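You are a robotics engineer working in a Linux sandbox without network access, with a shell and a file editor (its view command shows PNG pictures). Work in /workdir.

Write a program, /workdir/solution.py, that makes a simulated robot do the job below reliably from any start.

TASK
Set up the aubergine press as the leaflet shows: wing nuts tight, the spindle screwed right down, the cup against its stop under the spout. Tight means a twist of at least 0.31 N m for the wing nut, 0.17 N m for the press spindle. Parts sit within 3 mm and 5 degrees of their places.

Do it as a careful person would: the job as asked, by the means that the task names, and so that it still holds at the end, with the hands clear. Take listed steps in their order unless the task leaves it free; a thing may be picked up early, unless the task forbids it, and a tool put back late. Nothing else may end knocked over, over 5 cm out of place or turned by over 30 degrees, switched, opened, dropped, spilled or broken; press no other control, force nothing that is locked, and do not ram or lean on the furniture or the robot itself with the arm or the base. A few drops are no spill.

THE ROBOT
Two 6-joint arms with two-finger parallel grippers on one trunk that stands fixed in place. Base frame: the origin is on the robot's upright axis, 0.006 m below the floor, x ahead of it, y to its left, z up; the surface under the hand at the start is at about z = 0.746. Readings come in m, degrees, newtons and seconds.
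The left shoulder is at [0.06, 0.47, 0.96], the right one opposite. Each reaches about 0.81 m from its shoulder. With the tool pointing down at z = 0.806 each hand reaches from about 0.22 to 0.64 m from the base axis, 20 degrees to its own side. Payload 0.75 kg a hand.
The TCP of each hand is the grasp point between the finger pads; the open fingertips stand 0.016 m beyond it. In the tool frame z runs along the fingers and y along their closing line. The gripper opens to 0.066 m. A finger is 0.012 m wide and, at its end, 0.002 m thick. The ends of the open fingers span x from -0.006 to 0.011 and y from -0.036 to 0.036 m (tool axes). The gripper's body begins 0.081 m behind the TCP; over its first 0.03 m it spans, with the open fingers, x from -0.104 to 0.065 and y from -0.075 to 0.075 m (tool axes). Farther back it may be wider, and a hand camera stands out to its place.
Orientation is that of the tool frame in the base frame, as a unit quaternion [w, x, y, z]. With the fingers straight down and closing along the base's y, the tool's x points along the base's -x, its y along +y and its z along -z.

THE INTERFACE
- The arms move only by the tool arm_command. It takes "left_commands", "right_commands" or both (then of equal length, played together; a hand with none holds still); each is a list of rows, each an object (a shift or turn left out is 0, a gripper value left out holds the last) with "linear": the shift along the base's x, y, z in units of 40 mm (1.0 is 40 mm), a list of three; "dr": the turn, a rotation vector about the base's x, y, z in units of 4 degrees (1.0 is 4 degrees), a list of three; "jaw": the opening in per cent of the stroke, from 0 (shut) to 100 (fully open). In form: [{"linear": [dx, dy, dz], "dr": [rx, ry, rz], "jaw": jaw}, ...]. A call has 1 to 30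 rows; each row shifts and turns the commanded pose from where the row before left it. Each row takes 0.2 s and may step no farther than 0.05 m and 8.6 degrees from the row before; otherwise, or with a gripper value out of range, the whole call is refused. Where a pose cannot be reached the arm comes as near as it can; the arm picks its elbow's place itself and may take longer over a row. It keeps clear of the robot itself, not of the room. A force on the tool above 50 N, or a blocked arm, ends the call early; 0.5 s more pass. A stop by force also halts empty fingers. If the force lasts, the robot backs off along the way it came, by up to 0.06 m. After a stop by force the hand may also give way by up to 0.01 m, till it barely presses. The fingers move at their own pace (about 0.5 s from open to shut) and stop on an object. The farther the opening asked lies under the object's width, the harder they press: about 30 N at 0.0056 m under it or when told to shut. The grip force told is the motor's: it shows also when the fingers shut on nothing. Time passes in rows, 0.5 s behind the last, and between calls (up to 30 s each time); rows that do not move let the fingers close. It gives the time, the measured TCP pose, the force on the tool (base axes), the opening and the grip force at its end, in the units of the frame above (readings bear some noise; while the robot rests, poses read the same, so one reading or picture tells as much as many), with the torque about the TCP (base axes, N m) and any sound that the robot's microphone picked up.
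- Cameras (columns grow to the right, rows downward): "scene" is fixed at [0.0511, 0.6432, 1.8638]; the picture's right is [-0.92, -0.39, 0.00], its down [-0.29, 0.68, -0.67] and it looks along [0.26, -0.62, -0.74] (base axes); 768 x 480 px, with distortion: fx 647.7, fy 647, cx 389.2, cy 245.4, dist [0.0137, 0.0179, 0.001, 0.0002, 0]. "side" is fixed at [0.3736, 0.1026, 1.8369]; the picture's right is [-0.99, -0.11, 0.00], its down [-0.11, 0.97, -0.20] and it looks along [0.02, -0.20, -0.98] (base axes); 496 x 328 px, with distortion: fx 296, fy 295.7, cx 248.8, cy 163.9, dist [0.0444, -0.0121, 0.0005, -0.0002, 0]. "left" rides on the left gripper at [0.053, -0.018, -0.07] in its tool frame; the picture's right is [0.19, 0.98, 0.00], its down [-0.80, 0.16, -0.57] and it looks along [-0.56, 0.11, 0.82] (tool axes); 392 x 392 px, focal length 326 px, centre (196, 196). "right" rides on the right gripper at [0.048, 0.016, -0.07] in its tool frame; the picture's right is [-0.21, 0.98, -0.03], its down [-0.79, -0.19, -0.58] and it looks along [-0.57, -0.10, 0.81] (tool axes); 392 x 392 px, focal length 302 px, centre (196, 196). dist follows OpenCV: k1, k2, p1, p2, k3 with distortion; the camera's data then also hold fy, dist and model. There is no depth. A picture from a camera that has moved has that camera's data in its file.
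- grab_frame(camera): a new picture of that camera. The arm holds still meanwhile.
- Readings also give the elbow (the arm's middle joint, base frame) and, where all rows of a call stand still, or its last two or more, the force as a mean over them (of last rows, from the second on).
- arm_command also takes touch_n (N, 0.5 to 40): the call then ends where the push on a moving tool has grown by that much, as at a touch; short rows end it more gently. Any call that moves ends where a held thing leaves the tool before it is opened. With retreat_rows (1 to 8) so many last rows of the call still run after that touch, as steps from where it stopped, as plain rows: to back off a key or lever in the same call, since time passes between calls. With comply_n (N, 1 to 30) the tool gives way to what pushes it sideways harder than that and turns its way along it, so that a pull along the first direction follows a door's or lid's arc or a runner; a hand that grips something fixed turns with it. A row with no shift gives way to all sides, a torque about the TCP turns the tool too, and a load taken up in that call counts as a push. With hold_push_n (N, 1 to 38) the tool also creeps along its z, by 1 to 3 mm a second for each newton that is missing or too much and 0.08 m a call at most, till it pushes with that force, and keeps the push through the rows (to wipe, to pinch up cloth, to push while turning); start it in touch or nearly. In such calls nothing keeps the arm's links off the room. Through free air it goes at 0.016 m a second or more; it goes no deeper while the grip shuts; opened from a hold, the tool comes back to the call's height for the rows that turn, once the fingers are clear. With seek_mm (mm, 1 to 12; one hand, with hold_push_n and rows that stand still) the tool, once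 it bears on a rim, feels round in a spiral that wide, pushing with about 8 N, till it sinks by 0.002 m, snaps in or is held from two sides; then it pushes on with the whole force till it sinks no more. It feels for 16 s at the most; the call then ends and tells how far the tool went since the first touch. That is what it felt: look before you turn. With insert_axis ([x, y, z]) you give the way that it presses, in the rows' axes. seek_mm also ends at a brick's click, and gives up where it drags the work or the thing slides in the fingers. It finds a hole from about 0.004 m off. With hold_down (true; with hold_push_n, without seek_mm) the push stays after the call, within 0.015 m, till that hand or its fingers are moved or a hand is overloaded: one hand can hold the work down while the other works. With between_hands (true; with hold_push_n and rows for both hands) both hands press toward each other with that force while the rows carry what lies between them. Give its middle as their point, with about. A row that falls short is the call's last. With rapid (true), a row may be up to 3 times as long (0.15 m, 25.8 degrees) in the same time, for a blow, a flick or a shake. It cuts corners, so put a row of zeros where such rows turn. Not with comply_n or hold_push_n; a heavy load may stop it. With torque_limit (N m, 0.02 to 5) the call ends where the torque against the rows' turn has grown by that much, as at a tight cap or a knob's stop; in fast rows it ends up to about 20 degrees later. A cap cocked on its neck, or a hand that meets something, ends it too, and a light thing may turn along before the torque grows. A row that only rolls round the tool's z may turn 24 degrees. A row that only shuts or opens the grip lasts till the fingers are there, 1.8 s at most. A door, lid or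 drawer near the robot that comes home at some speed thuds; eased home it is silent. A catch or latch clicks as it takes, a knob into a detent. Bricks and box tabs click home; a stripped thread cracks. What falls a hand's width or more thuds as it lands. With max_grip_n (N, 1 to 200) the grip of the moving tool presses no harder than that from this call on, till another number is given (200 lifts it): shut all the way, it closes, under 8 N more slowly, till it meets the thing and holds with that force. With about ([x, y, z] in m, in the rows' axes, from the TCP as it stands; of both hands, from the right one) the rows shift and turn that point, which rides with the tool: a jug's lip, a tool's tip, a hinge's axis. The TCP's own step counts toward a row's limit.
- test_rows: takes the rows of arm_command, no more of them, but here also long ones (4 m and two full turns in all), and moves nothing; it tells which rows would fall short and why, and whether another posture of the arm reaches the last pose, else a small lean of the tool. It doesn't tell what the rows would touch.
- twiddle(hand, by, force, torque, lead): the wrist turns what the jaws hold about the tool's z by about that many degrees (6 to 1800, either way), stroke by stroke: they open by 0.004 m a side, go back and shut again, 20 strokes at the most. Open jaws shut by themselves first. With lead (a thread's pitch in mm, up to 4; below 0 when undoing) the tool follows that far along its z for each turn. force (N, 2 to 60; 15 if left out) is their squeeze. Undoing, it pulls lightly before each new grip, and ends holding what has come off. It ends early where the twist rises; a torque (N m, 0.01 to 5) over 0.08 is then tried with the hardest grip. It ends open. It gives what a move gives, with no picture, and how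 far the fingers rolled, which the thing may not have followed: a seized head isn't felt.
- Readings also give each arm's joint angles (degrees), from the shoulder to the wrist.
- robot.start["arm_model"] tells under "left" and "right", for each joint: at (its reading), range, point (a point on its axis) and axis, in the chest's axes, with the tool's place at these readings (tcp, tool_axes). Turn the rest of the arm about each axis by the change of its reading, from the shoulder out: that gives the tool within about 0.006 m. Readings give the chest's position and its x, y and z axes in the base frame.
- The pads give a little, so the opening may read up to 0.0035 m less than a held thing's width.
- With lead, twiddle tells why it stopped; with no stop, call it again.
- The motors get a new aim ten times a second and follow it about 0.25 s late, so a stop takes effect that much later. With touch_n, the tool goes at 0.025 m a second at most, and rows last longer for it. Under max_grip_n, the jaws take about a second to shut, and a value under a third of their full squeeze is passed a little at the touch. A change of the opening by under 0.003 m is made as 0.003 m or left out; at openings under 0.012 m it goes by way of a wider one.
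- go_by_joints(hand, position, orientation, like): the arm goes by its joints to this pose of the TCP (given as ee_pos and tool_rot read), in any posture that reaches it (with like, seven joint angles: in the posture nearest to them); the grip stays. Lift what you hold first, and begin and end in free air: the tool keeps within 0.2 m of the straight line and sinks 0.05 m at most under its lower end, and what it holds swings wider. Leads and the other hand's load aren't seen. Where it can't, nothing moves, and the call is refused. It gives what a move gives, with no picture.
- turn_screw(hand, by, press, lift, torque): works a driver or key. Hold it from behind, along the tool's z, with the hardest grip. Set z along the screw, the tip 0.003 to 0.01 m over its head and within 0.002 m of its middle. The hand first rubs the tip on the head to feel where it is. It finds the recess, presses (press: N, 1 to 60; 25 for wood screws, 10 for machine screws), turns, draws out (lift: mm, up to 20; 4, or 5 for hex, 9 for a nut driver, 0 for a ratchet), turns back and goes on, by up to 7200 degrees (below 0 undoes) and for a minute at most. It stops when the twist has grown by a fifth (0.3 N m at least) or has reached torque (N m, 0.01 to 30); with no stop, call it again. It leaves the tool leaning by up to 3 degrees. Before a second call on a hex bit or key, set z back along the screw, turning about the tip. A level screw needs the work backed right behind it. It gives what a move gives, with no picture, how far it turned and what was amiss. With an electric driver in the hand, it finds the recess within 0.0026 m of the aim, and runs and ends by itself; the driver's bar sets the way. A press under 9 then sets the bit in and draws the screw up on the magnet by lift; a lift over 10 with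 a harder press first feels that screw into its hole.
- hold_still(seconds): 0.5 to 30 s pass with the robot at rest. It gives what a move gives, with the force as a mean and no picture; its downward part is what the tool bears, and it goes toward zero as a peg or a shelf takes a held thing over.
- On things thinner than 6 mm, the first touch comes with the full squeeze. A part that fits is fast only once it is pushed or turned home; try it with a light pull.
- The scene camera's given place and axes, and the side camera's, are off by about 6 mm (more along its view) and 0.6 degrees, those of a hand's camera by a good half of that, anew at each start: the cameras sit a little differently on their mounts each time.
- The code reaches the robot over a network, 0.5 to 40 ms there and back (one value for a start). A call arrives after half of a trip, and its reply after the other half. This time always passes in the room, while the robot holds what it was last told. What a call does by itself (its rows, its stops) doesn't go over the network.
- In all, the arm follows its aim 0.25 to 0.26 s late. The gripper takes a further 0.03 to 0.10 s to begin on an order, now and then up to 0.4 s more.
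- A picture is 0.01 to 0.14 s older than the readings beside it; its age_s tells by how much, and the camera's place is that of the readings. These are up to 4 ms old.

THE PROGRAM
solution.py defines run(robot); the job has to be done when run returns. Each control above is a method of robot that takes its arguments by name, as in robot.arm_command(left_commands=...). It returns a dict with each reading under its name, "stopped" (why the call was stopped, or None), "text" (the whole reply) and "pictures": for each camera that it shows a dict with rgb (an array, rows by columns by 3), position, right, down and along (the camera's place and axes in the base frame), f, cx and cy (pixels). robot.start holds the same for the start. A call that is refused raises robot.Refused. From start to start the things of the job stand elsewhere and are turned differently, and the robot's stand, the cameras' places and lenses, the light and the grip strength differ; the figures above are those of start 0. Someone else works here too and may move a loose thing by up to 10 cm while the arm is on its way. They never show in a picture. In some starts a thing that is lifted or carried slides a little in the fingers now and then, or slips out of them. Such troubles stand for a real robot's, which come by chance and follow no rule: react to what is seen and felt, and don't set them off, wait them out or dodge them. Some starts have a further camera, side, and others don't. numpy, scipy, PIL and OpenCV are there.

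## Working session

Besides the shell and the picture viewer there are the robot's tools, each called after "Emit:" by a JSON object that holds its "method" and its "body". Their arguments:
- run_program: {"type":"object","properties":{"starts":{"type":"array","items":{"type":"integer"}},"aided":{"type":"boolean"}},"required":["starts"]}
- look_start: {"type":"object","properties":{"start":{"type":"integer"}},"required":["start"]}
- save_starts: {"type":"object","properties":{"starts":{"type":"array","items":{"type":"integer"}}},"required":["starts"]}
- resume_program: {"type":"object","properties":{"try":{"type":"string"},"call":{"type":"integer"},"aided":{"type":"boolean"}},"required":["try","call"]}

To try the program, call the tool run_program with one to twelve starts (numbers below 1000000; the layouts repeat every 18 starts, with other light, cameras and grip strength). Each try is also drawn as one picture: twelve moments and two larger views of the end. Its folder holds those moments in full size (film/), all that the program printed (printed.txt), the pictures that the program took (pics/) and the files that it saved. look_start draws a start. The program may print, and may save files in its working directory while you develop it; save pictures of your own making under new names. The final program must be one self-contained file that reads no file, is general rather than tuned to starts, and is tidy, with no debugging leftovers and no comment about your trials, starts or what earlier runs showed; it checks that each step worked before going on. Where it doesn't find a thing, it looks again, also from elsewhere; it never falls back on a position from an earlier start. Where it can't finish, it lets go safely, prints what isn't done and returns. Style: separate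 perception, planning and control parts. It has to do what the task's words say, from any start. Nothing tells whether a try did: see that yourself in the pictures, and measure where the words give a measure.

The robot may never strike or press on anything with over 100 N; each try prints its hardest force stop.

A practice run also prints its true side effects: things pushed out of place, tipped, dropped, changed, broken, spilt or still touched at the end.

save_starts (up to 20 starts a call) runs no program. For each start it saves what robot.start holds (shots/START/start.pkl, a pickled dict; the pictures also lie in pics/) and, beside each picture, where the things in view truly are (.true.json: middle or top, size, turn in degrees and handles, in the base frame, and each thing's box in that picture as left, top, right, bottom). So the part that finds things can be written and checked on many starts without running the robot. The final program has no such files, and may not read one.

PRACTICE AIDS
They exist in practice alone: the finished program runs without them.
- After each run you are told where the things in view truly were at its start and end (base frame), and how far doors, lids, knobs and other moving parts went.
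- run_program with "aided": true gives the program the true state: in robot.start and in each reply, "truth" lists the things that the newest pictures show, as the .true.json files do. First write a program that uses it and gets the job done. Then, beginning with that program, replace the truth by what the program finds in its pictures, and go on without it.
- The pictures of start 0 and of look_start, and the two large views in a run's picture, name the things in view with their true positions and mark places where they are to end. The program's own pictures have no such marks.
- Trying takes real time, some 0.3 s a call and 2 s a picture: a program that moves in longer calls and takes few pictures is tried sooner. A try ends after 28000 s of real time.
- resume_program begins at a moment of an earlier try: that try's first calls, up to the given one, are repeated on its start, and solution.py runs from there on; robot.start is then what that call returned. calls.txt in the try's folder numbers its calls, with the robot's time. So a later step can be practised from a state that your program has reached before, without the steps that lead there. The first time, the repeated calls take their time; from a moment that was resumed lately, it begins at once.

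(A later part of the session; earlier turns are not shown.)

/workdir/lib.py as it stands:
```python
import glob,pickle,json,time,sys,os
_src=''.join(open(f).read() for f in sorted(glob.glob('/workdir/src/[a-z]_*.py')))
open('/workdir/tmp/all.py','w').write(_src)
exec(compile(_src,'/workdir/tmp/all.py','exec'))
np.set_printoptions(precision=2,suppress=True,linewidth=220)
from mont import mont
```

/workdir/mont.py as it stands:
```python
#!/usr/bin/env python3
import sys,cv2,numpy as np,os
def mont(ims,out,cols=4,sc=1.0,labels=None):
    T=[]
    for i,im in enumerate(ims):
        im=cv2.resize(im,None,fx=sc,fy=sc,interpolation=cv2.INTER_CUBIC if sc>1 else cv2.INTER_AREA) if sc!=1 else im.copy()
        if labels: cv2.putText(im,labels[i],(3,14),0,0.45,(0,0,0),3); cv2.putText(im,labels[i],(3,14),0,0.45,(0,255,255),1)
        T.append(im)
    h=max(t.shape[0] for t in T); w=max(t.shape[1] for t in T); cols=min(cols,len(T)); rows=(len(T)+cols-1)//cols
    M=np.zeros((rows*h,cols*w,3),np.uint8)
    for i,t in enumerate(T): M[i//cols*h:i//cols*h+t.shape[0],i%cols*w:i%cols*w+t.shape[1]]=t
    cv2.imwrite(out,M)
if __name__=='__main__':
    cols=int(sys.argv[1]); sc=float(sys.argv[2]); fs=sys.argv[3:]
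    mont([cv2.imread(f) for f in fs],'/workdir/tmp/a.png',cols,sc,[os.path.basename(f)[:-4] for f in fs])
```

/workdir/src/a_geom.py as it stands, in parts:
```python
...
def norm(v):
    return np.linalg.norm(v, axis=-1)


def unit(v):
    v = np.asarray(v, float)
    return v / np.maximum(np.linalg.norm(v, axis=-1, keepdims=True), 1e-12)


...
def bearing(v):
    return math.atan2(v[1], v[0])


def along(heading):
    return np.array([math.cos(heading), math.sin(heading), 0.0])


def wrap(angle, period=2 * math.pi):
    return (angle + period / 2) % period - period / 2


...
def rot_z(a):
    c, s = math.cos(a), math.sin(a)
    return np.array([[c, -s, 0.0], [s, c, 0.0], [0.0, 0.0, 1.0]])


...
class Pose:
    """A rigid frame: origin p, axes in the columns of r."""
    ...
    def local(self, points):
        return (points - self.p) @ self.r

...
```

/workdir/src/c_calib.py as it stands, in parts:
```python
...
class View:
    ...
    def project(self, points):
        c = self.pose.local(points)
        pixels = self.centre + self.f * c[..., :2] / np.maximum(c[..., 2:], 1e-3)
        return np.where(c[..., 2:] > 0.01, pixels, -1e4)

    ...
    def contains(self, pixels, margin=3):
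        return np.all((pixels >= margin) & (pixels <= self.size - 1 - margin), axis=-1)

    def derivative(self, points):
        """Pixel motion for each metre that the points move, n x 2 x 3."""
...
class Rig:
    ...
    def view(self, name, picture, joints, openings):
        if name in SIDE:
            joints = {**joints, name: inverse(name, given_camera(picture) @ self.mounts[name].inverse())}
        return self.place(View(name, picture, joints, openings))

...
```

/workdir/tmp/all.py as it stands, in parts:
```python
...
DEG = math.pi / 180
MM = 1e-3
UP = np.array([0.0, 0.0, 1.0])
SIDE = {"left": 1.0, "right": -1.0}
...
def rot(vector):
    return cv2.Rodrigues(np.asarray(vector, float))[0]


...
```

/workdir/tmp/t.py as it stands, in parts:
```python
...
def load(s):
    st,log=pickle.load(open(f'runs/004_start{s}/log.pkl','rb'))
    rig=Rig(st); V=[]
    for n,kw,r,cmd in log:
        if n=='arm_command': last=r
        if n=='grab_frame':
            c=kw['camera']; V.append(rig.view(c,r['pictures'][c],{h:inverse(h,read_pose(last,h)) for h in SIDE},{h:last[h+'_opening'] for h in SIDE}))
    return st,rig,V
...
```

View /workdir/tmp/a.png

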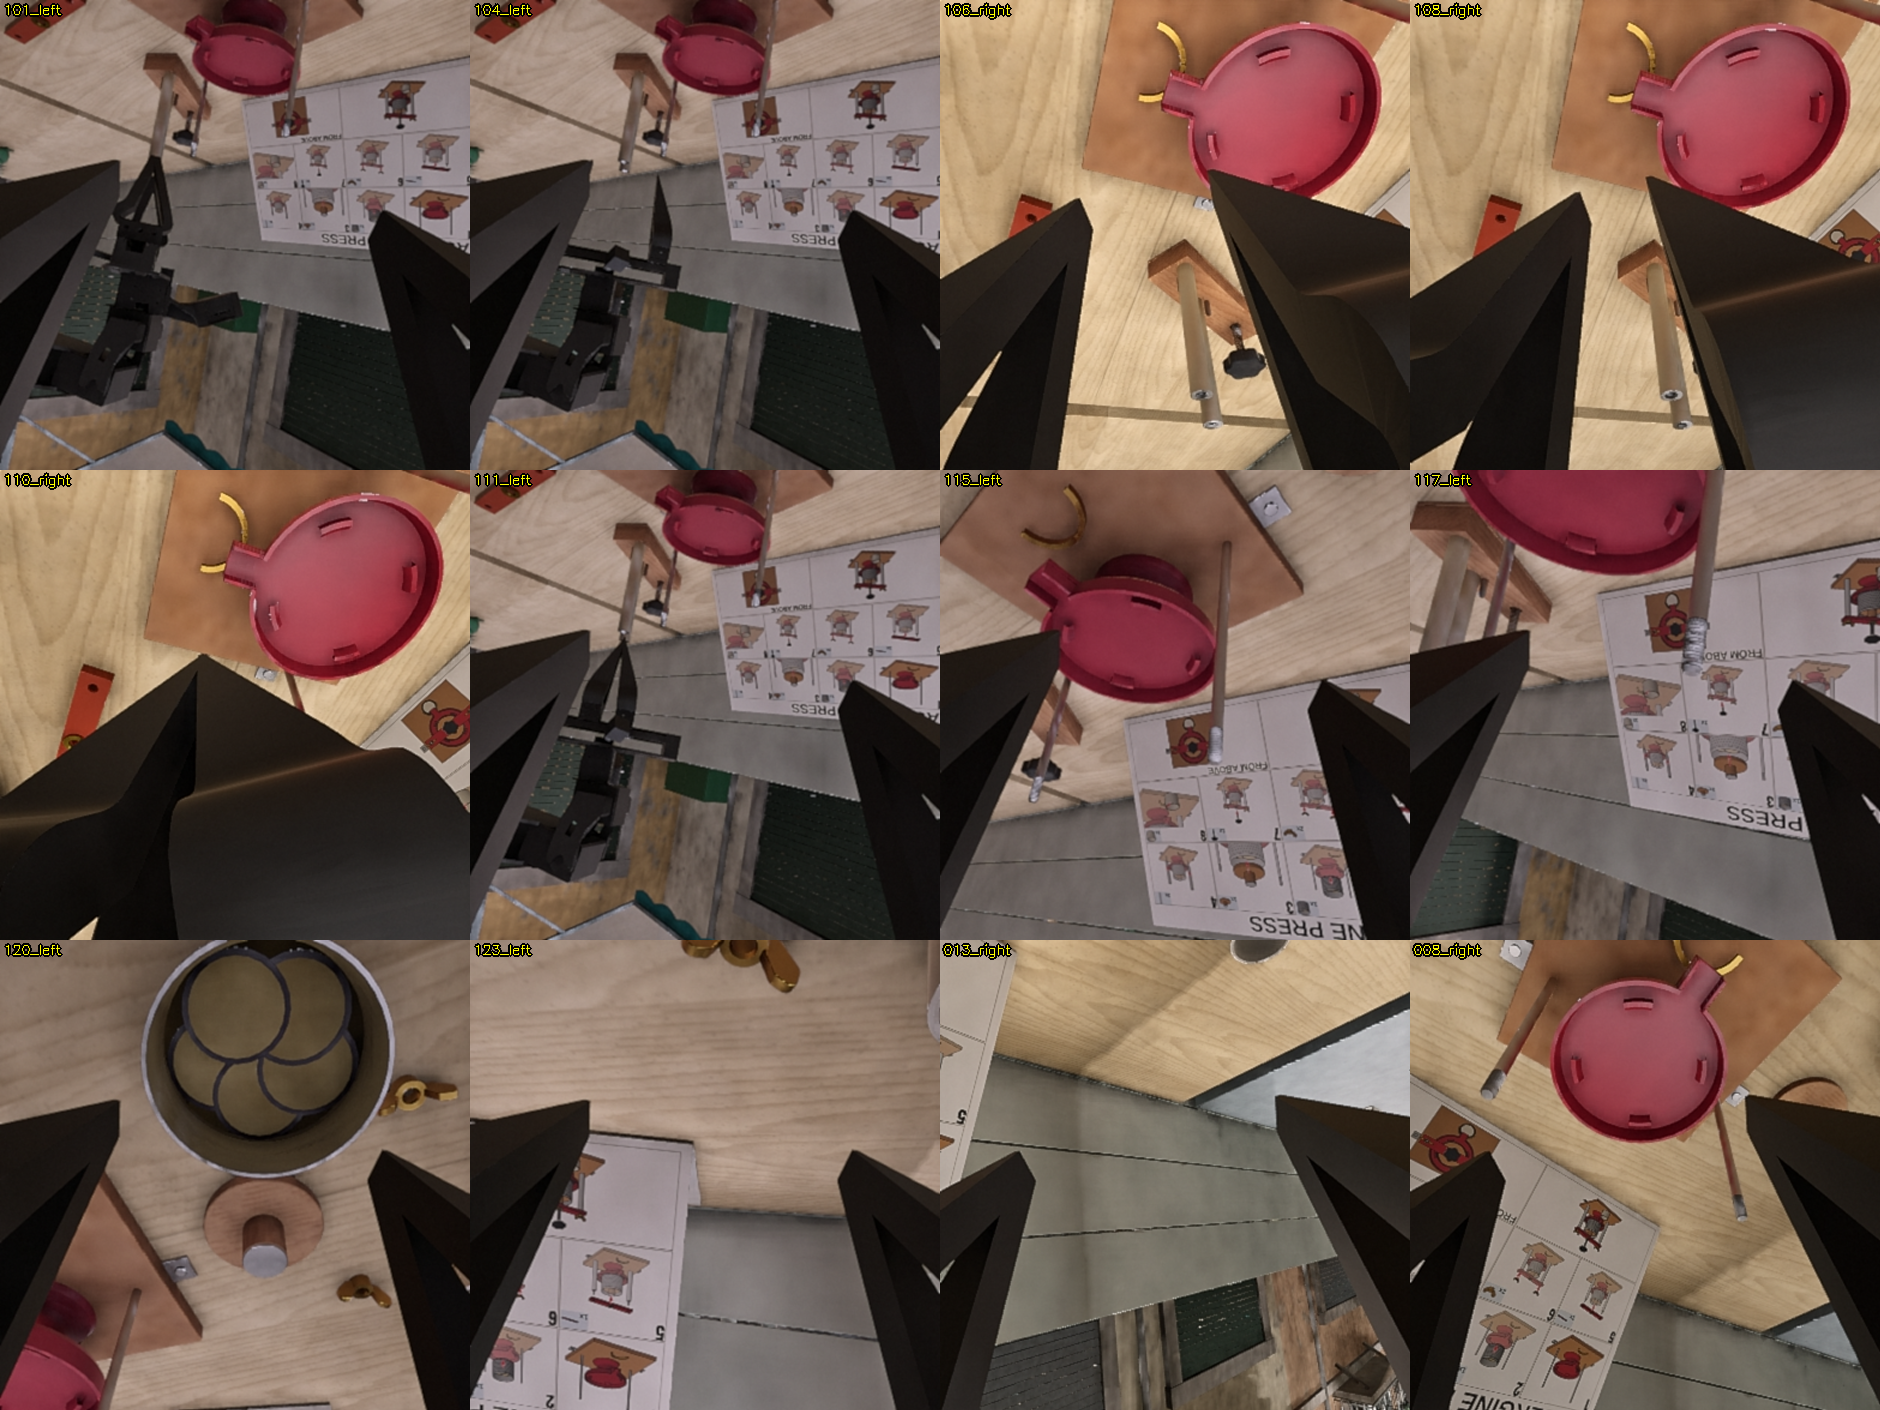

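```bash
cd /workdir && cat > tmp/ortho.py <<'EOF'
import sys; sys.path.insert(0,'/workdir')
from lib import *
rig,views,truth=pickle.load(open('tmp/cal0.pkl','rb'))
print(len(views),rig.table)
def ortho(c,z,half,res,yaw=0):
    n=int(2*half/res); g=(np.arange(n)-n/2+0.5)*res
    X,Y=np.meshgrid(-g,-g,indexing='ij')
    P=np.stack([X,Y,0*X],-1)@rot_z(yaw).T+[c[0],c[1],z]
    S=[]
    for v in views:
        px=v.project(P).astype(np.float32)
        im=cv2.remap(v.rgb,px[...,0],px[...,1],cv2.INTER_CUBIC).astype(np.float32)
        ok=v.contains(px)&(im.max(-1)>45)
        if ok.mean()<0.3 or v.name!='right': continue
        im[~ok]=np.nan; S.append(im)
    return np.nan_to_num(np.nanmedian(S,0)).astype(np.uint8)[...,::-1]
ims=[];lab=[]
for h in (0.012,0.02,0.065,0.08):
    ims.append(ortho((0.533,-0.181),rig.table+h,0.16,0.0005,-14*DEG)); lab.append(str(h))
for c,h in (((0.54,-0.43),0.032),((0.285,-0.41),0.014)):
    ims.append(ortho(c,rig.table+h,0.16,0.0005,-14*DEG)); lab.append(str(h))
mont(ims,'tmp/a.png',3,1,lab)
EOF
python3 -W ignore tmp/ortho.py
```

```text
74 0.7454082035421482
```

View /workdir/tmp/a.png

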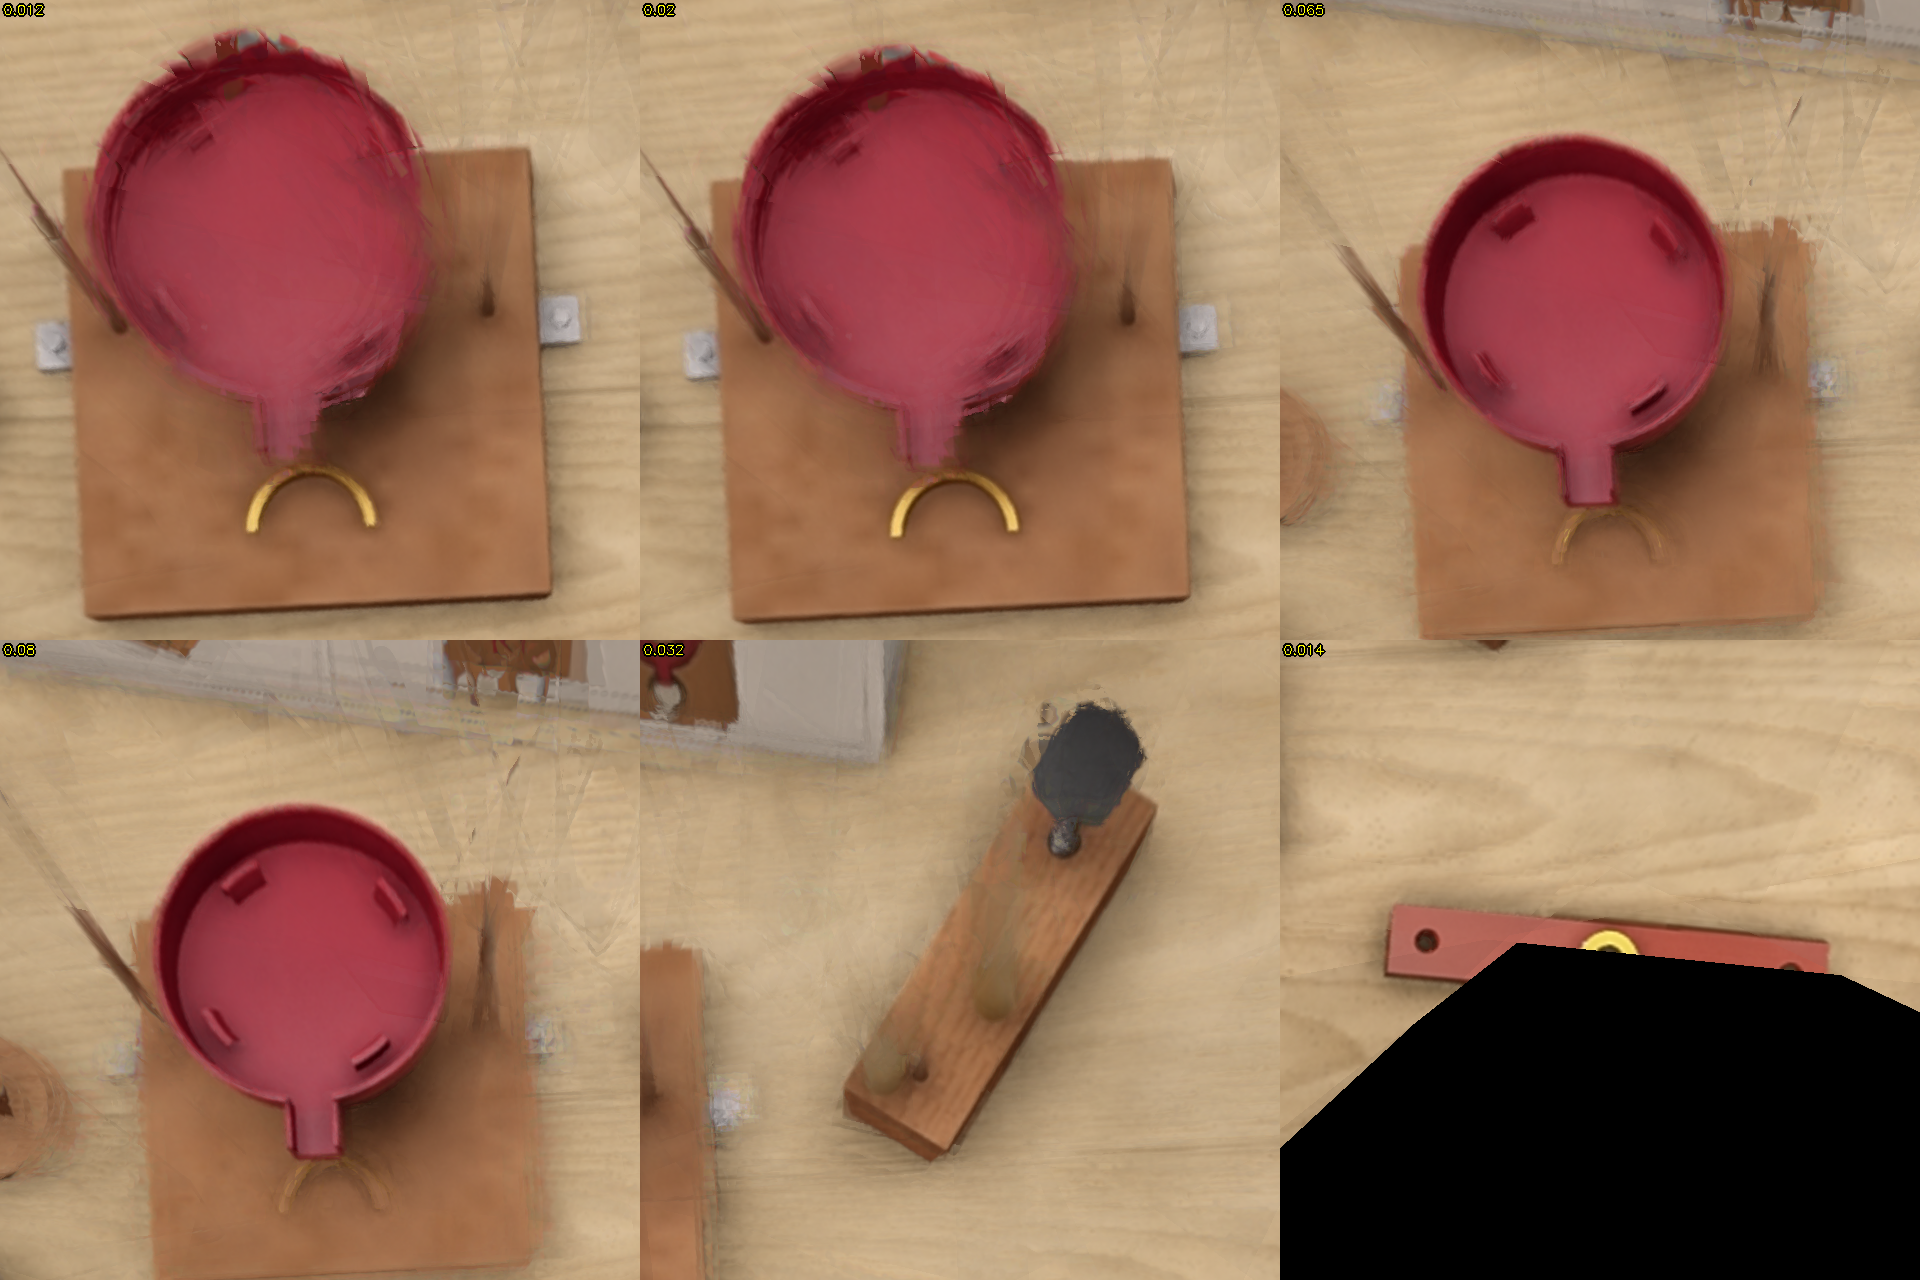

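```bash
cd /workdir && cat > src/b_shapes.py <<'EOF'


# ======================================================================================
# Shapes (in millimetres, at scale 1; the scale is measured at each start)
# ======================================================================================

def spaced(length):
    """Fractions at which an edge of this length is sampled."""
    count = int(min(max(1.5 * length ** 0.6, 2), 60))
    return (np.arange(count) + 0.5) / count


class Tube:
    """An upright cylinder, with or without a bore; whole, or a sector (middle, half width in degrees)."""

    def __init__(self, radius, low, high, bore=0.0, at=(0.0, 0.0), sector=(0, 180)):
        self.radius, self.low, self.high, self.bore = radius, low, high, bore
        self.at = np.array([*at, 0.0])
        self.middle, self.half = np.radians(sector)
        points, tangents = [], []
        for r, z in itertools.product((radius, bore) if bore else (radius,), (low, high)):
            a = self.middle + self.half * (2 * spaced(2 * self.half * r) - 1)
            points.append(self.at + np.column_stack([r * np.cos(a), r * np.sin(a), np.full(len(a), z)]))
            tangents.append(np.column_stack([-np.sin(a), np.cos(a), 0 * a]))
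        self.points, self.tangents = np.vstack(points), np.vstack(tangents)
        self.heights = np.outer(low + (high - low) * spaced(high - low), UP)

    def outline(self, eye):
        e = eye - self.at
        graze = math.acos(min(1.0, self.radius / max(math.hypot(e[0], e[1]), 1e-6)))
        flanks = [self.at + self.radius * along(a) + self.heights for a in (bearing(e) - graze, bearing(e) + graze)
                  if abs(wrap(a - self.middle)) <= self.half]
        return (np.vstack([self.points] + flanks),
                np.vstack([self.tangents, np.tile(UP, (len(flanks) * len(self.heights), 1))]))

    def hides(self, eye, points):
        p, d = points - self.at, eye - points
        a, b = d[:, 0] ** 2 + d[:, 1] ** 2 + 1e-9, p[:, 0] * d[:, 0] + p[:, 1] * d[:, 1]
        nearest = p[:, 0] ** 2 + p[:, 1] ** 2 - b * b / a
        planes = (np.array([[self.low + SKIN], [self.high - SKIN]]) - p[:, 2]) / (d[:, 2] + 1e-9)
        chord = np.sqrt(np.maximum((self.radius - SKIN) ** 2 - nearest, 0) / a)
        enter = np.maximum(np.maximum(planes.min(0), -b / a - chord), 0)
        leave = np.minimum(np.minimum(planes.max(0), -b / a + chord), 1)
        hidden = enter < leave
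        if self.bore:
            walls = [self.distance(points + t[:, None] * d) < -SKIN / 2 for t in (enter, leave)]
            hidden &= walls[0] | walls[1]
        return hidden

    def distance(self, points):
        p = points - self.at
        r = np.hypot(p[..., 0], p[..., 1])
        aside = np.maximum(r - self.radius, self.bore - r) if self.bore else r - self.radius
        if self.half < 3:
            aside = np.maximum(aside, r * (abs(wrap(np.arctan2(p[..., 1], p[..., 0]) - self.middle)) - self.half))
        beyond = np.maximum(self.low - p[..., 2], p[..., 2] - self.high)
        return np.where((aside > 0) & (beyond > 0), np.hypot(aside, beyond), np.maximum(aside, beyond))


class Hull:
    """The convex body that some corners span."""

    def __init__(self, corners):
        corners = np.array(corners, float)
        hull = ConvexHull(corners)
        self.planes = np.unique(hull.equations.round(5), axis=0)
        points, tangents = [], []
        for i, neighbours in enumerate(hull.neighbors):
            for j in neighbours:
                if i < j and hull.equations[i, :3] @ hull.equations[j, :3] < 0.7:
                    a, b = corners[np.intersect1d(hull.simplices[i], hull.simplices[j])]
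                    points.append(a + np.outer(spaced(norm(b - a)), b - a))
                    tangents.append(np.tile(unit(b - a), (len(points[-1]), 1)))
        self.points, self.tangents = np.vstack(points), np.vstack(tangents)

    def outline(self, eye):
        return self.points, self.tangents

    def hides(self, eye, points):
        gap = points @ self.planes[:, :3].T + self.planes[:, 3] + SKIN
        rate = (eye - points) @ self.planes[:, :3].T + 1e-9
        enter = np.where(rate < 0, -gap / rate, 0).max(1, initial=0)
        return enter < np.where(rate > 0, -gap / rate, 1).min(1, initial=1)

    def distance(self, points):
        return (points @ self.planes[:, :3].T + self.planes[:, 3]).max(-1)


def box(xs, ys, zs):
    return Hull(list(itertools.product(xs, ys, zs)))


class Thing:
    """A body made of tubes and hulls, at a pose and a scale."""

    def __init__(self, kind, pose, scale=1.0, solids=None):
        self.kind, self.pose, self.scale = kind, pose, scale
        self.solids = SHAPES[kind] if solids is None else solids

    def at(self, pose, scale=None):
        return Thing(self.kind, pose, scale or self.scale, self.solids)

    def point(self, x, y, z):
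        return self.pose @ (np.array([x, y, z]) * self.scale * MM)

    def own(self, points):
        return self.pose.local(points) / (self.scale * MM)

    def outline(self, eye):
        """Points and tangents of the edges that an eye at this place sees."""
        e = self.own(eye)
        points, tangents = map(np.vstack, zip(*(s.outline(e) for s in self.solids)))
        for solid in self.solids:
            seen = ~solid.hides(e, points)
            points, tangents = points[seen], tangents[seen]
        return self.pose @ (points * self.scale * MM), tangents @ self.pose.r.T

    def hides(self, eye, points):
        e, p = self.own(eye), self.own(points)
        return np.any([s.hides(e, p) for s in self.solids], axis=0)

    def distance(self, points):
        p = self.own(points)
        return np.min([s.distance(p) for s in self.solids], axis=0) * self.scale * MM


SKIN = 0.15
SHAPES = {}
EOF
cat > tmp/measure.py <<'EOF'
import sys; sys.path.insert(0,'/workdir')
import lib
from lib import *
def grad(view):
    if 'g' not in view.cache:
        im=view.rgb.astype(np.float32); im*=170/max(np.percentile(im.max(-1),85),30)
        im=cv2.GaussianBlur(im,(0,0),0.6)
        view.cache['g']=[cv2.Scharr(im,-1,1,0,scale=1/32),cv2.Scharr(im,-1,0,1,scale=1/32)]
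    return view.cache['g']
def profiles(view,px,nrm,offs):
    at=(px[:,None]+offs[None,:,None]*nrm[:,None]).astype(np.float32)
    gx,gy=[cv2.remap(g,at,None,cv2.INTER_CUBIC) for g in grad(view)]
    a=norm(gx*nrm[:,None,0:1]+gy*nrm[:,None,1:2]); b=norm(-gx*nrm[:,None,1:2]+gy*nrm[:,None,0:1])
    return np.maximum(a-b,0)
def fingermask(v):
    if 'fm' not in v.cache:
        if v.name not in SIDE: v.cache['fm']=np.zeros(v.rgb.shape[:2],bool)
        else:
            g=v.rgb.max(-1); m=(g<0.3*np.percentile(g,85)).astype(np.uint8); m[:120]=0
            m=cv2.morphologyEx(m,cv2.MORPH_OPEN,np.ones((5,5)))
            n,l=cv2.connectedComponents(m); keep=np.unique(np.r_[l[200:,0],l[200:,-1]]); keep=keep[keep>0]
            v.cache['fm']=cv2.dilate(np.isin(l,keep).astype(np.uint8),np.ones((7,7)))>0
    return v.cache['fm']
def allpts(th,eye):
    e=th.own(eye); p,t=map(np.vstack,zip(*(s.outline(e) for s in th.solids)))
    return th.pose@(p*th.scale*MM), t@th.pose.r.T
from scipy.spatial import cKDTree
def mk(build,P):
    return Thing('x',Pose(np.array([P['X'],P['Y'],P['Z']])*MM,rot([P.get('RX',0)*DEG,P.get('RY',0)*DEG,0])@rot_z(P['YAW']*DEG)),P.get('S',100)/100,build(P))
def mfit(build,P,free,views,sig=(3,2,1.5,1,0.7,0.6,0.6),others=(),prior=3.0,verbose=True,nomask=False):
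    P=dict(P); P0=dict(P)
    for s in sig:
        th=mk(build,P); alt=[mk(build,{**P,k:P[k]+1e-3}) for k in free]
        J=[];PR=[];offs=np.arange(-2.5*s-1,2.5*s+1.01,0.25)
        for v in views:
            p,t=th.outline(v.pose.p); px=v.project(p); ok=v.contains(px)
            for o in others: ok&=~o.hides(v.pose.p,p)
            if not nomask: ok[ok]&=~fingermask(v)[px[ok,1].astype(int),px[ok,0].astype(int)]
            if ok.sum()<8: continue
            p,t,px=p[ok],t[ok],px[ok]; d=v.derivative(p); t2=unit((d@t[...,None])[...,0]); n=t2[:,::-1]*[1,-1]
            dn=(n[:,None]@d)[:,0]; cols=[]
            for a in alt:
                q,tq=allpts(a,v.pose.p); dd,i=cKDTree(np.c_[q,abs(tq)*1e-3]).query(np.c_[p,abs(t)*1e-3])
                cols.append(np.where(dd<2e-5,((q[i]-p)*dn).sum(1)/1e-3,0))
            J.append(np.array(cols).T); PR.append(profiles(v,px,n,offs))
        J=np.vstack(J); g=np.vstack(PR)
        pk=(g[:,1:-1]>=g[:,:-2])&(g[:,1:-1]>g[:,2:]); st=pk*(g[:,1:-1]**2/(g[:,1:-1]**2+5**2))
        pos=offs[1:-1]+0.25*np.clip(0.5*(g[:,:-2]-g[:,2:])/(g[:,:-2]-2*g[:,1:-1]+g[:,2:]-1e-9),-.5,.5)
        x=np.zeros(len(free)); cur=np.array([P[k]-P0[k] for k in free])
        for it in range(8):
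            r=pos-(J@x)[:,None]; w=st*np.exp(-r*r/2/s/s); w=w/(w.sum(1,keepdims=True)+0.25); W=w.sum(1)
            H=(J.T*W)@J/0.5**2+np.eye(len(free))/prior**2
            x+=np.linalg.solve(H,J.T@(w*r).sum(1)/0.5**2-(cur+x)/prior**2)
        for k,dx in zip(free,x): P[k]+=dx
    sd=np.sqrt(np.diag(np.linalg.inv(H)))
    if verbose: print('n',len(J),'hit %.2f rms %.2f'%(W.mean()/0.8,np.sqrt((w*r*r).sum()/W.sum())),' '.join('%s=%.2f(%.2f)'%(k,P[k],e) for k,e in zip(free,sd)))
    return P
def draw(things,views,out='tmp/a.png',size=460,cols=4,maxn=12,centre=None,rad=None,raw=False):
    if not isinstance(things,list): things=[things]
    C=[]
    for i,v in enumerate(views):
        p,_=things[0].outline(v.pose.p)
        if centre is not None: p=p[norm(p-centre)<rad]
        if len(p)<3: continue
        px=v.project(p); ok=v.contains(px); ok[ok]&=~fingermask(v)[px[ok,1].astype(int),px[ok,0].astype(int)]
        if ok.mean()<0.5: continue
        lo,hi=px[ok].min(0),px[ok].max(0); C.append(((hi-lo).max()*ok.mean()**2,i,(lo+hi)/2,(hi-lo).max()*0.58+4))
    C.sort(key=lambda c:-c[0]); ims=[];lab=[]
    for _,i,c,h in C[:maxn]:
        v=views[i]; k=size/2/h; M=np.array([[k,0,size/2-k*c[0]],[0,k,size/2-k*c[1]]])
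        im=cv2.warpAffine(v.rgb[...,::-1],M,(size,size),flags=cv2.INTER_CUBIC)
        im=np.clip(im*(200/np.percentile(v.rgb.max(-1),90)),0,255).astype(np.uint8)
        if raw: ims.append(im.copy()); lab.append('')
        for th in things:
            p,_=th.outline(v.pose.p)
            for o in things:
                if o is not th: p=p[~o.hides(v.pose.p,p)]
            for q in v.project(p)*k+M[:,2]:
                if abs(q).max()<2000: cv2.circle(im,tuple((q*8).round().astype(int)),9,(0,255,0),-1,cv2.LINE_AA,3)
        ims.append(im); lab.append('%d %s'%(i,v.name))
    if out: mont(ims,out,cols,1,lab)
    return ims
def press(P):
    g=P.get
    S=[box((g('px0'),g('px1')),(-g('py'),g('py')),(0,g('ph'))),
       Tube(g('pedr'),g('ph'),g('d0')),Tube(g('dr'),g('d0'),g('d2'),g('dri'),sector=(0,170)),Tube(g('dri'),g('d0'),g('d1')),
       Tube(g('sr'),g('ph'),g('sh'),g('sri'),at=(g('sx'),0),sector=(0,g('sa')))]
    for s in (-1,1):
        S+=[Tube(g('rr'),g('ph'),g('r1'),at=(0,s*g('ry'))),Tube(g('rt'),g('r1'),g('r2'),at=(0,s*g('ry'))),
            box((g('spx'),-71),(s*g('spy0'),s*g('spy1')),(g('d0'),g('sph'))),box((-g('fx'),g('fx')),(s*g('py'),s*g('fy')),(0,g('fh')))]
    S+=[box((g('spx'),-69),(-g('spy0'),g('spy0')),(g('d0'),g('d1')))]
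    S+=[Tube(g('lr'),g('d1'),g('lh'),g('lri'),sector=(a,g('la'))) for a in (45,135,225,315)]
    return S
PP=dict(px0=-143,px1=80,py=116,ph=12,pedr=40,d0=68,d1=72,d2=88,dr=73,dri=70,sr=32,sri=27.5,sh=19,sx=-105,sa=90,rr=4,rt=4,r1=184,r2=204,ry=92,spx=-98,spy0=10,spy1=13,sph=84,fx=12,fy=137,fh=4,lr=56,lri=52,lh=78,la=11)
EOF
cat > tmp/m1.py <<'EOF'
from measure import *
rig,views,truth=pickle.load(open('tmp/cal0.pkl','rb'))
P=dict(PP,X=533,Y=-173,Z=rig.table/MM,YAW=-11.5)
P=mfit(press,P,['X','Y','YAW'],views,sig=(6,4,3))
P=mfit(press,P,['X','Y','YAW']+list(PP),views,prior=5)
pickle.dump(P,open('tmp/P0.pkl','wb'))
draw(mk(press,P),views,size=620,cols=3,maxn=6)
EOF
time python3 -W ignore tmp/m1.py
```

```text
n 24610 hit 0.99 rms 2.49 X=534.13(0.01) Y=-173.80(0.01) YAW=-11.22(0.01)Traceback (most recent call last):
  File "/workdir/tmp/m1.py", line 5, in <module>
    P=mfit(press,P,['X','Y','YAW']+list(PP),views,prior=5)
  File "/workdir/tmp/measure.py", line 33, in mfit
    th=mk(build,P); alt=[mk(build,{**P,k:P[k]+1e-3}) for k in free]
  File "/workdir/tmp/measure.py", line 29, in mk
    return Thing('x',Pose(np.array([P['X'],P['Y'],P['Z']])*MM,rot([P.get('RX',0)*DEG,P.get('RY',0)*DEG,0])@rot_z(P['YAW']*DEG)),P.get('S',100)/100,build(P))
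                                                                                                                                                   ~~~~~^^^
  File "/workdir/tmp/measure.py", line 86, in press
    Tube(g('pedr'),g('ph'),g('d0')),Tube(g('dr'),g('d0'),g('d2'),g('dri'),sector=(0,170)),Tube(g('dri'),g('d0'),g('d1')),
                                                                                          ~~~~^^^^^^^^^^^^^^^^^^^^^^^^^^
  File "/workdir/tmp/all.py", line 191, in __init__
    self.heights = np.outer(low + (high - low) * spaced(high - low), UP)
                                                 ~~~~~~^^^^^^^^^^^^
  File "/workdir/tmp/all.py", line 174, in spaced
    count = int(min(max(1.5 * length ** 0.6, 2), 60))
ValueError: cannot convert float NaN to integer

real	0m5.419s
user	0m5.459s
sys	0m0.416s
```

View /workdir/tmp/a.png

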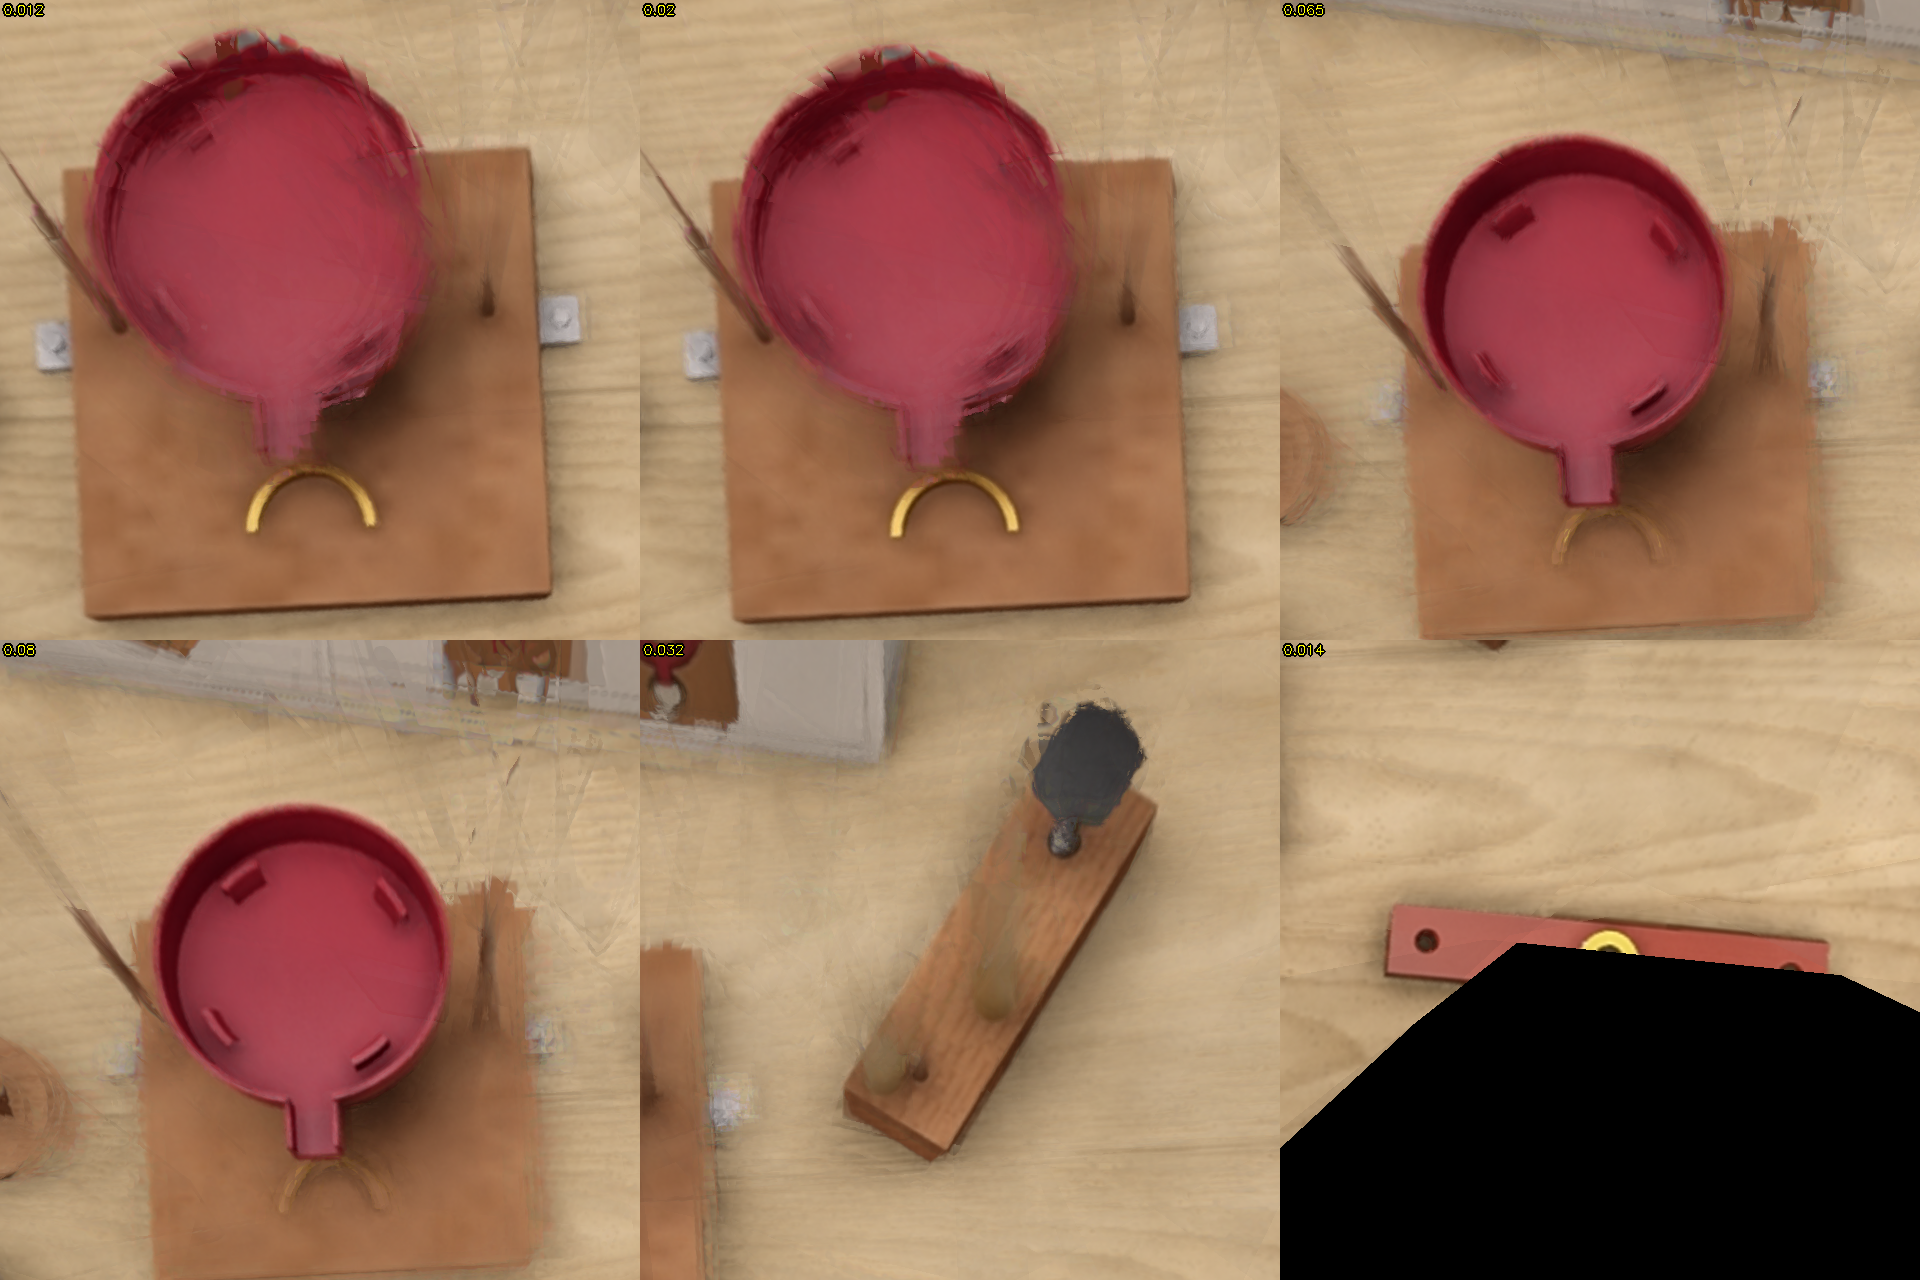

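```bash
cd /workdir && sed -i 's|pos=offs\[1:-1\]+0.25\*np.clip(0.5\*(g\[:,:-2\]-g\[:,2:\])/(g\[:,:-2\]-2\*g\[:,1:-1\]+g\[:,2:\]-1e-9),-.5,.5)|pos=offs[1:-1]+0.25*np.clip(0.5*(g[:,:-2]-g[:,2:])/np.minimum(g[:,:-2]-2*g[:,1:-1]+g[:,2:],-1e-6),-.5,.5)|' tmp/measure.py && sed -i 's/1.5 \* length \*\* 0.6/1.5 * abs(length) ** 0.6/' src/b_shapes.py && sed -i 's/views,prior=5/views,prior=5,sig=(2,1.5,1,0.7,0.6,0.6)/' tmp/m1.py && time python3 -W ignore tmp/m1.py
```

```text
n 24610 hit 0.99 rms 2.49 X=534.13(0.01) Y=-173.80(0.01) YAW=-11.22(0.01)
n 32086 hit 0.71 rms 0.52 X=533.24(0.01) Y=-173.45(0.01) YAW=-11.20(0.01) px0=-141.43(0.02) px1=80.32(0.05) py=116.10(0.02) ph=15.13(0.03) pedr=44.53(0.06) d0=69.39(0.02) d1=69.63(0.03) d2=87.76(0.03) dr=69.75(0.02) dri=69.54(0.02) sr=34.58(0.04) sri=34.41(0.03) sh=16.22(0.07) sx=-113.88(0.04) sa=90.00(5.00) rr=3.58(0.01) rt=3.92(0.02) r1=183.49(0.09) r2=196.15(0.06) ry=91.25(0.02) spx=-93.38(0.03) spy0=13.18(0.02) spy1=12.90(0.03) sph=81.50(0.05) fx=11.90(0.03) fy=139.34(0.03) fh=3.40(0.05) lr=57.09(0.03) lri=57.05(0.03) lh=81.60(0.05) la=11.00(5.00)
real	0m15.018s
user	0m15.710s
sys	0m0.491s
```

```bash
cd /workdir && cat >> tmp/measure.py <<'EOF'
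def resp(v,p,t):
    sh=p.shape[:-1]; p=p.reshape(-1,3); t=np.broadcast_to(t,sh+(3,)).reshape(-1,3)
    px=v.project(p); ok=v.contains(px); ok[ok]&=~fingermask(v)[px[ok,1].astype(int),px[ok,0].astype(int)]
    out=np.zeros(len(p))
    if ok.any():
        n=unit(v.project(p[ok]+t[ok]*1e-4)-px[ok])[:,::-1]*[1,-1]; q=px[ok]
        out[ok]=np.concatenate([profiles(v,q[i:i+30000],n[i:i+30000],np.zeros(1))[:,0] for i in range(0,len(q),30000)])
    return (out/(out+15)).reshape(sh),ok.reshape(sh)
def evid(views,pose,us,zs,mode,span,n=24,maxv=14):
    U,Z=np.meshgrid(us,zs); a=np.linspace(*span,n)
    if mode=='r':
        a=a*DEG; p=np.stack([U[...,None]*np.cos(a),U[...,None]*np.sin(a),Z[...,None]+0*a],-1); t=np.stack([-np.sin(a),np.cos(a),0*a],-1)
    elif mode=='x': p=np.stack([U[...,None]+0*a,0*U[...,None]+a,Z[...,None]+0*a],-1); t=np.array([0,1.,0])
    else: p=np.stack([0*U[...,None]+a,U[...,None]+0*a,Z[...,None]+0*a],-1); t=np.array([1.,0,0])
    p=pose@(p*MM); t=t@pose.r.T; c=p.reshape(-1,3).mean(0)
    vs=sorted([v for v in views if resp(v,p[len(zs)//2,len(us)//2],t)[1].mean()>0.4],key=lambda v:norm(v.pose.p-c)/v.f)[:maxv]
    S=0;N=0
    for v in vs:
        r,ok=resp(v,p,t); S=S+r.sum(-1); N=N+ok.sum(-1)
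    E=S/np.maximum(N,1)
    pk=(E==ndimage.maximum_filter(E,5)); I=np.argwhere(pk); I=I[np.argsort(-E[pk])][:7]
    print(mode,len(vs),' '.join('(%.1f,%.1f):%.2f'%(us[j],zs[i],E[i,j]) for i,j in I))
    im=cv2.applyColorMap(((E-E.min())/(np.ptp(E)+1e-9)*255).astype(np.uint8)[::-1],cv2.COLORMAP_INFERNO)
    k=min(360/im.shape[1],360/im.shape[0]); im=cv2.resize(im,None,fx=k,fy=k,interpolation=cv2.INTER_CUBIC)
    for i,j in I: cv2.putText(im,'%.1f,%.1f'%(us[j],zs[i]),(int(j*k),int((len(zs)-i)*k)),0,0.38,(0,255,0),1)
    return im
A=np.arange
EOF
cat > tmp/m1.py <<'EOF'
from measure import *
rig,views,truth=pickle.load(open('tmp/cal0.pkl','rb'))
pose=Pose([0.53324,-0.17345,rig.table],rot_z(-11.2*DEG))
I=[evid(views,pose,A(60,80,.4),A(60,95,.4),'r',(-160,160)),
 evid(views,pose,A(45,62,.4),A(64,88,.4),'r',(38,52),8),
 evid(views,pose,A(45,62,.4),A(64,88,.4),'r',(218,232),8),
 evid(views,pose,A(30,55,.4),A(5,25,.4),'r',(90,270)),
 evid(views,pose,A(-150,-135,.4),A(-4,22,.4),'x',(-100,100)),
 evid(views,pose,A(70,90,.4),A(-4,22,.4),'x',(-110,110)),
 evid(views,pose,A(-90,-70,.4),A(10,28,.4),'x',(-5,5),5),
 evid(views,pose@Pose([-0.108,0,0]),A(22,38,.4),A(10,28,.4),'r',(-80,80)),
 evid(views,pose,A(-100,-85,.4),A(62,90,.4),'x',(-10,10),8),
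 evid(views,pose,A(-18,18,.4),A(62,90,.4),'y',(-90,-75),8)]
mont(I,'tmp/a.png',5)
EOF
time python3 -W ignore tmp/m1.py
```

```text
r 14 (72.4,85.6):0.63 (69.6,87.6):0.62 (68.8,70.0):0.47 (60.8,79.2):0.29 (65.2,65.6):0.26 (60.0,73.6):0.18
r 14 (61.8,78.4):0.46 (60.2,80.0):0.46 (52.6,87.2):0.44 (56.2,83.6):0.43 (48.2,87.6):0.38 (46.2,76.4):0.37 (47.8,86.0):0.35
r 14 (61.8,67.6):0.44 (49.8,64.0):0.41 (61.8,64.0):0.41 (51.8,70.0):0.39 (53.8,64.4):0.38 (55.0,76.8):0.37 (56.6,80.8):0.37
r 14 (46.4,16.6):0.23 (32.8,5.0):0.18 (53.6,24.6):0.18 (30.8,5.0):0.17 (36.0,16.2):0.15 (34.8,14.2):0.15 (36.4,17.4):0.15
x 14 (-142.4,3.2):0.73 (-141.2,14.4):0.73 (-140.8,13.2):0.73 (-140.4,-2.4):0.69 (-140.0,-4.0):0.69 (-146.4,21.2):0.58 (-136.8,-4.0):0.55
x 14 (81.2,14.0):0.26 (89.6,4.8):0.21 (88.4,6.4):0.20 (89.6,11.6):0.12 (89.6,21.6):0.09 (87.2,21.6):0.09 (70.8,0.4):0.03
x 14 (-80.8,18.8):0.47 (-79.2,15.6):0.47 (-79.6,22.4):0.41 (-80.8,25.2):0.41 (-74.0,22.0):0.40 (-88.4,26.4):0.31 (-86.4,17.2):0.29
r 14 (28.0,22.8):0.56 (28.0,17.6):0.53 (33.2,22.4):0.53
x 14 (-92.8,67.6):0.48 (-93.6,73.6):0.47 (-96.4,62.8):0.22 (-97.2,64.8):0.22 (-98.4,65.2):0.22 (-100.0,73.6):0.20 (-91.2,78.8):0.05
y 14 (-12.8,81.6):0.72 (10.4,83.2):0.61 (10.8,80.4):0.59 (8.4,78.8):0.53 (7.6,81.6):0.52 (12.8,68.4):0.51 (-11.2,73.6):0.47
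real	0m2.878s
user	0m2.863s
sys	0m0.236s
```

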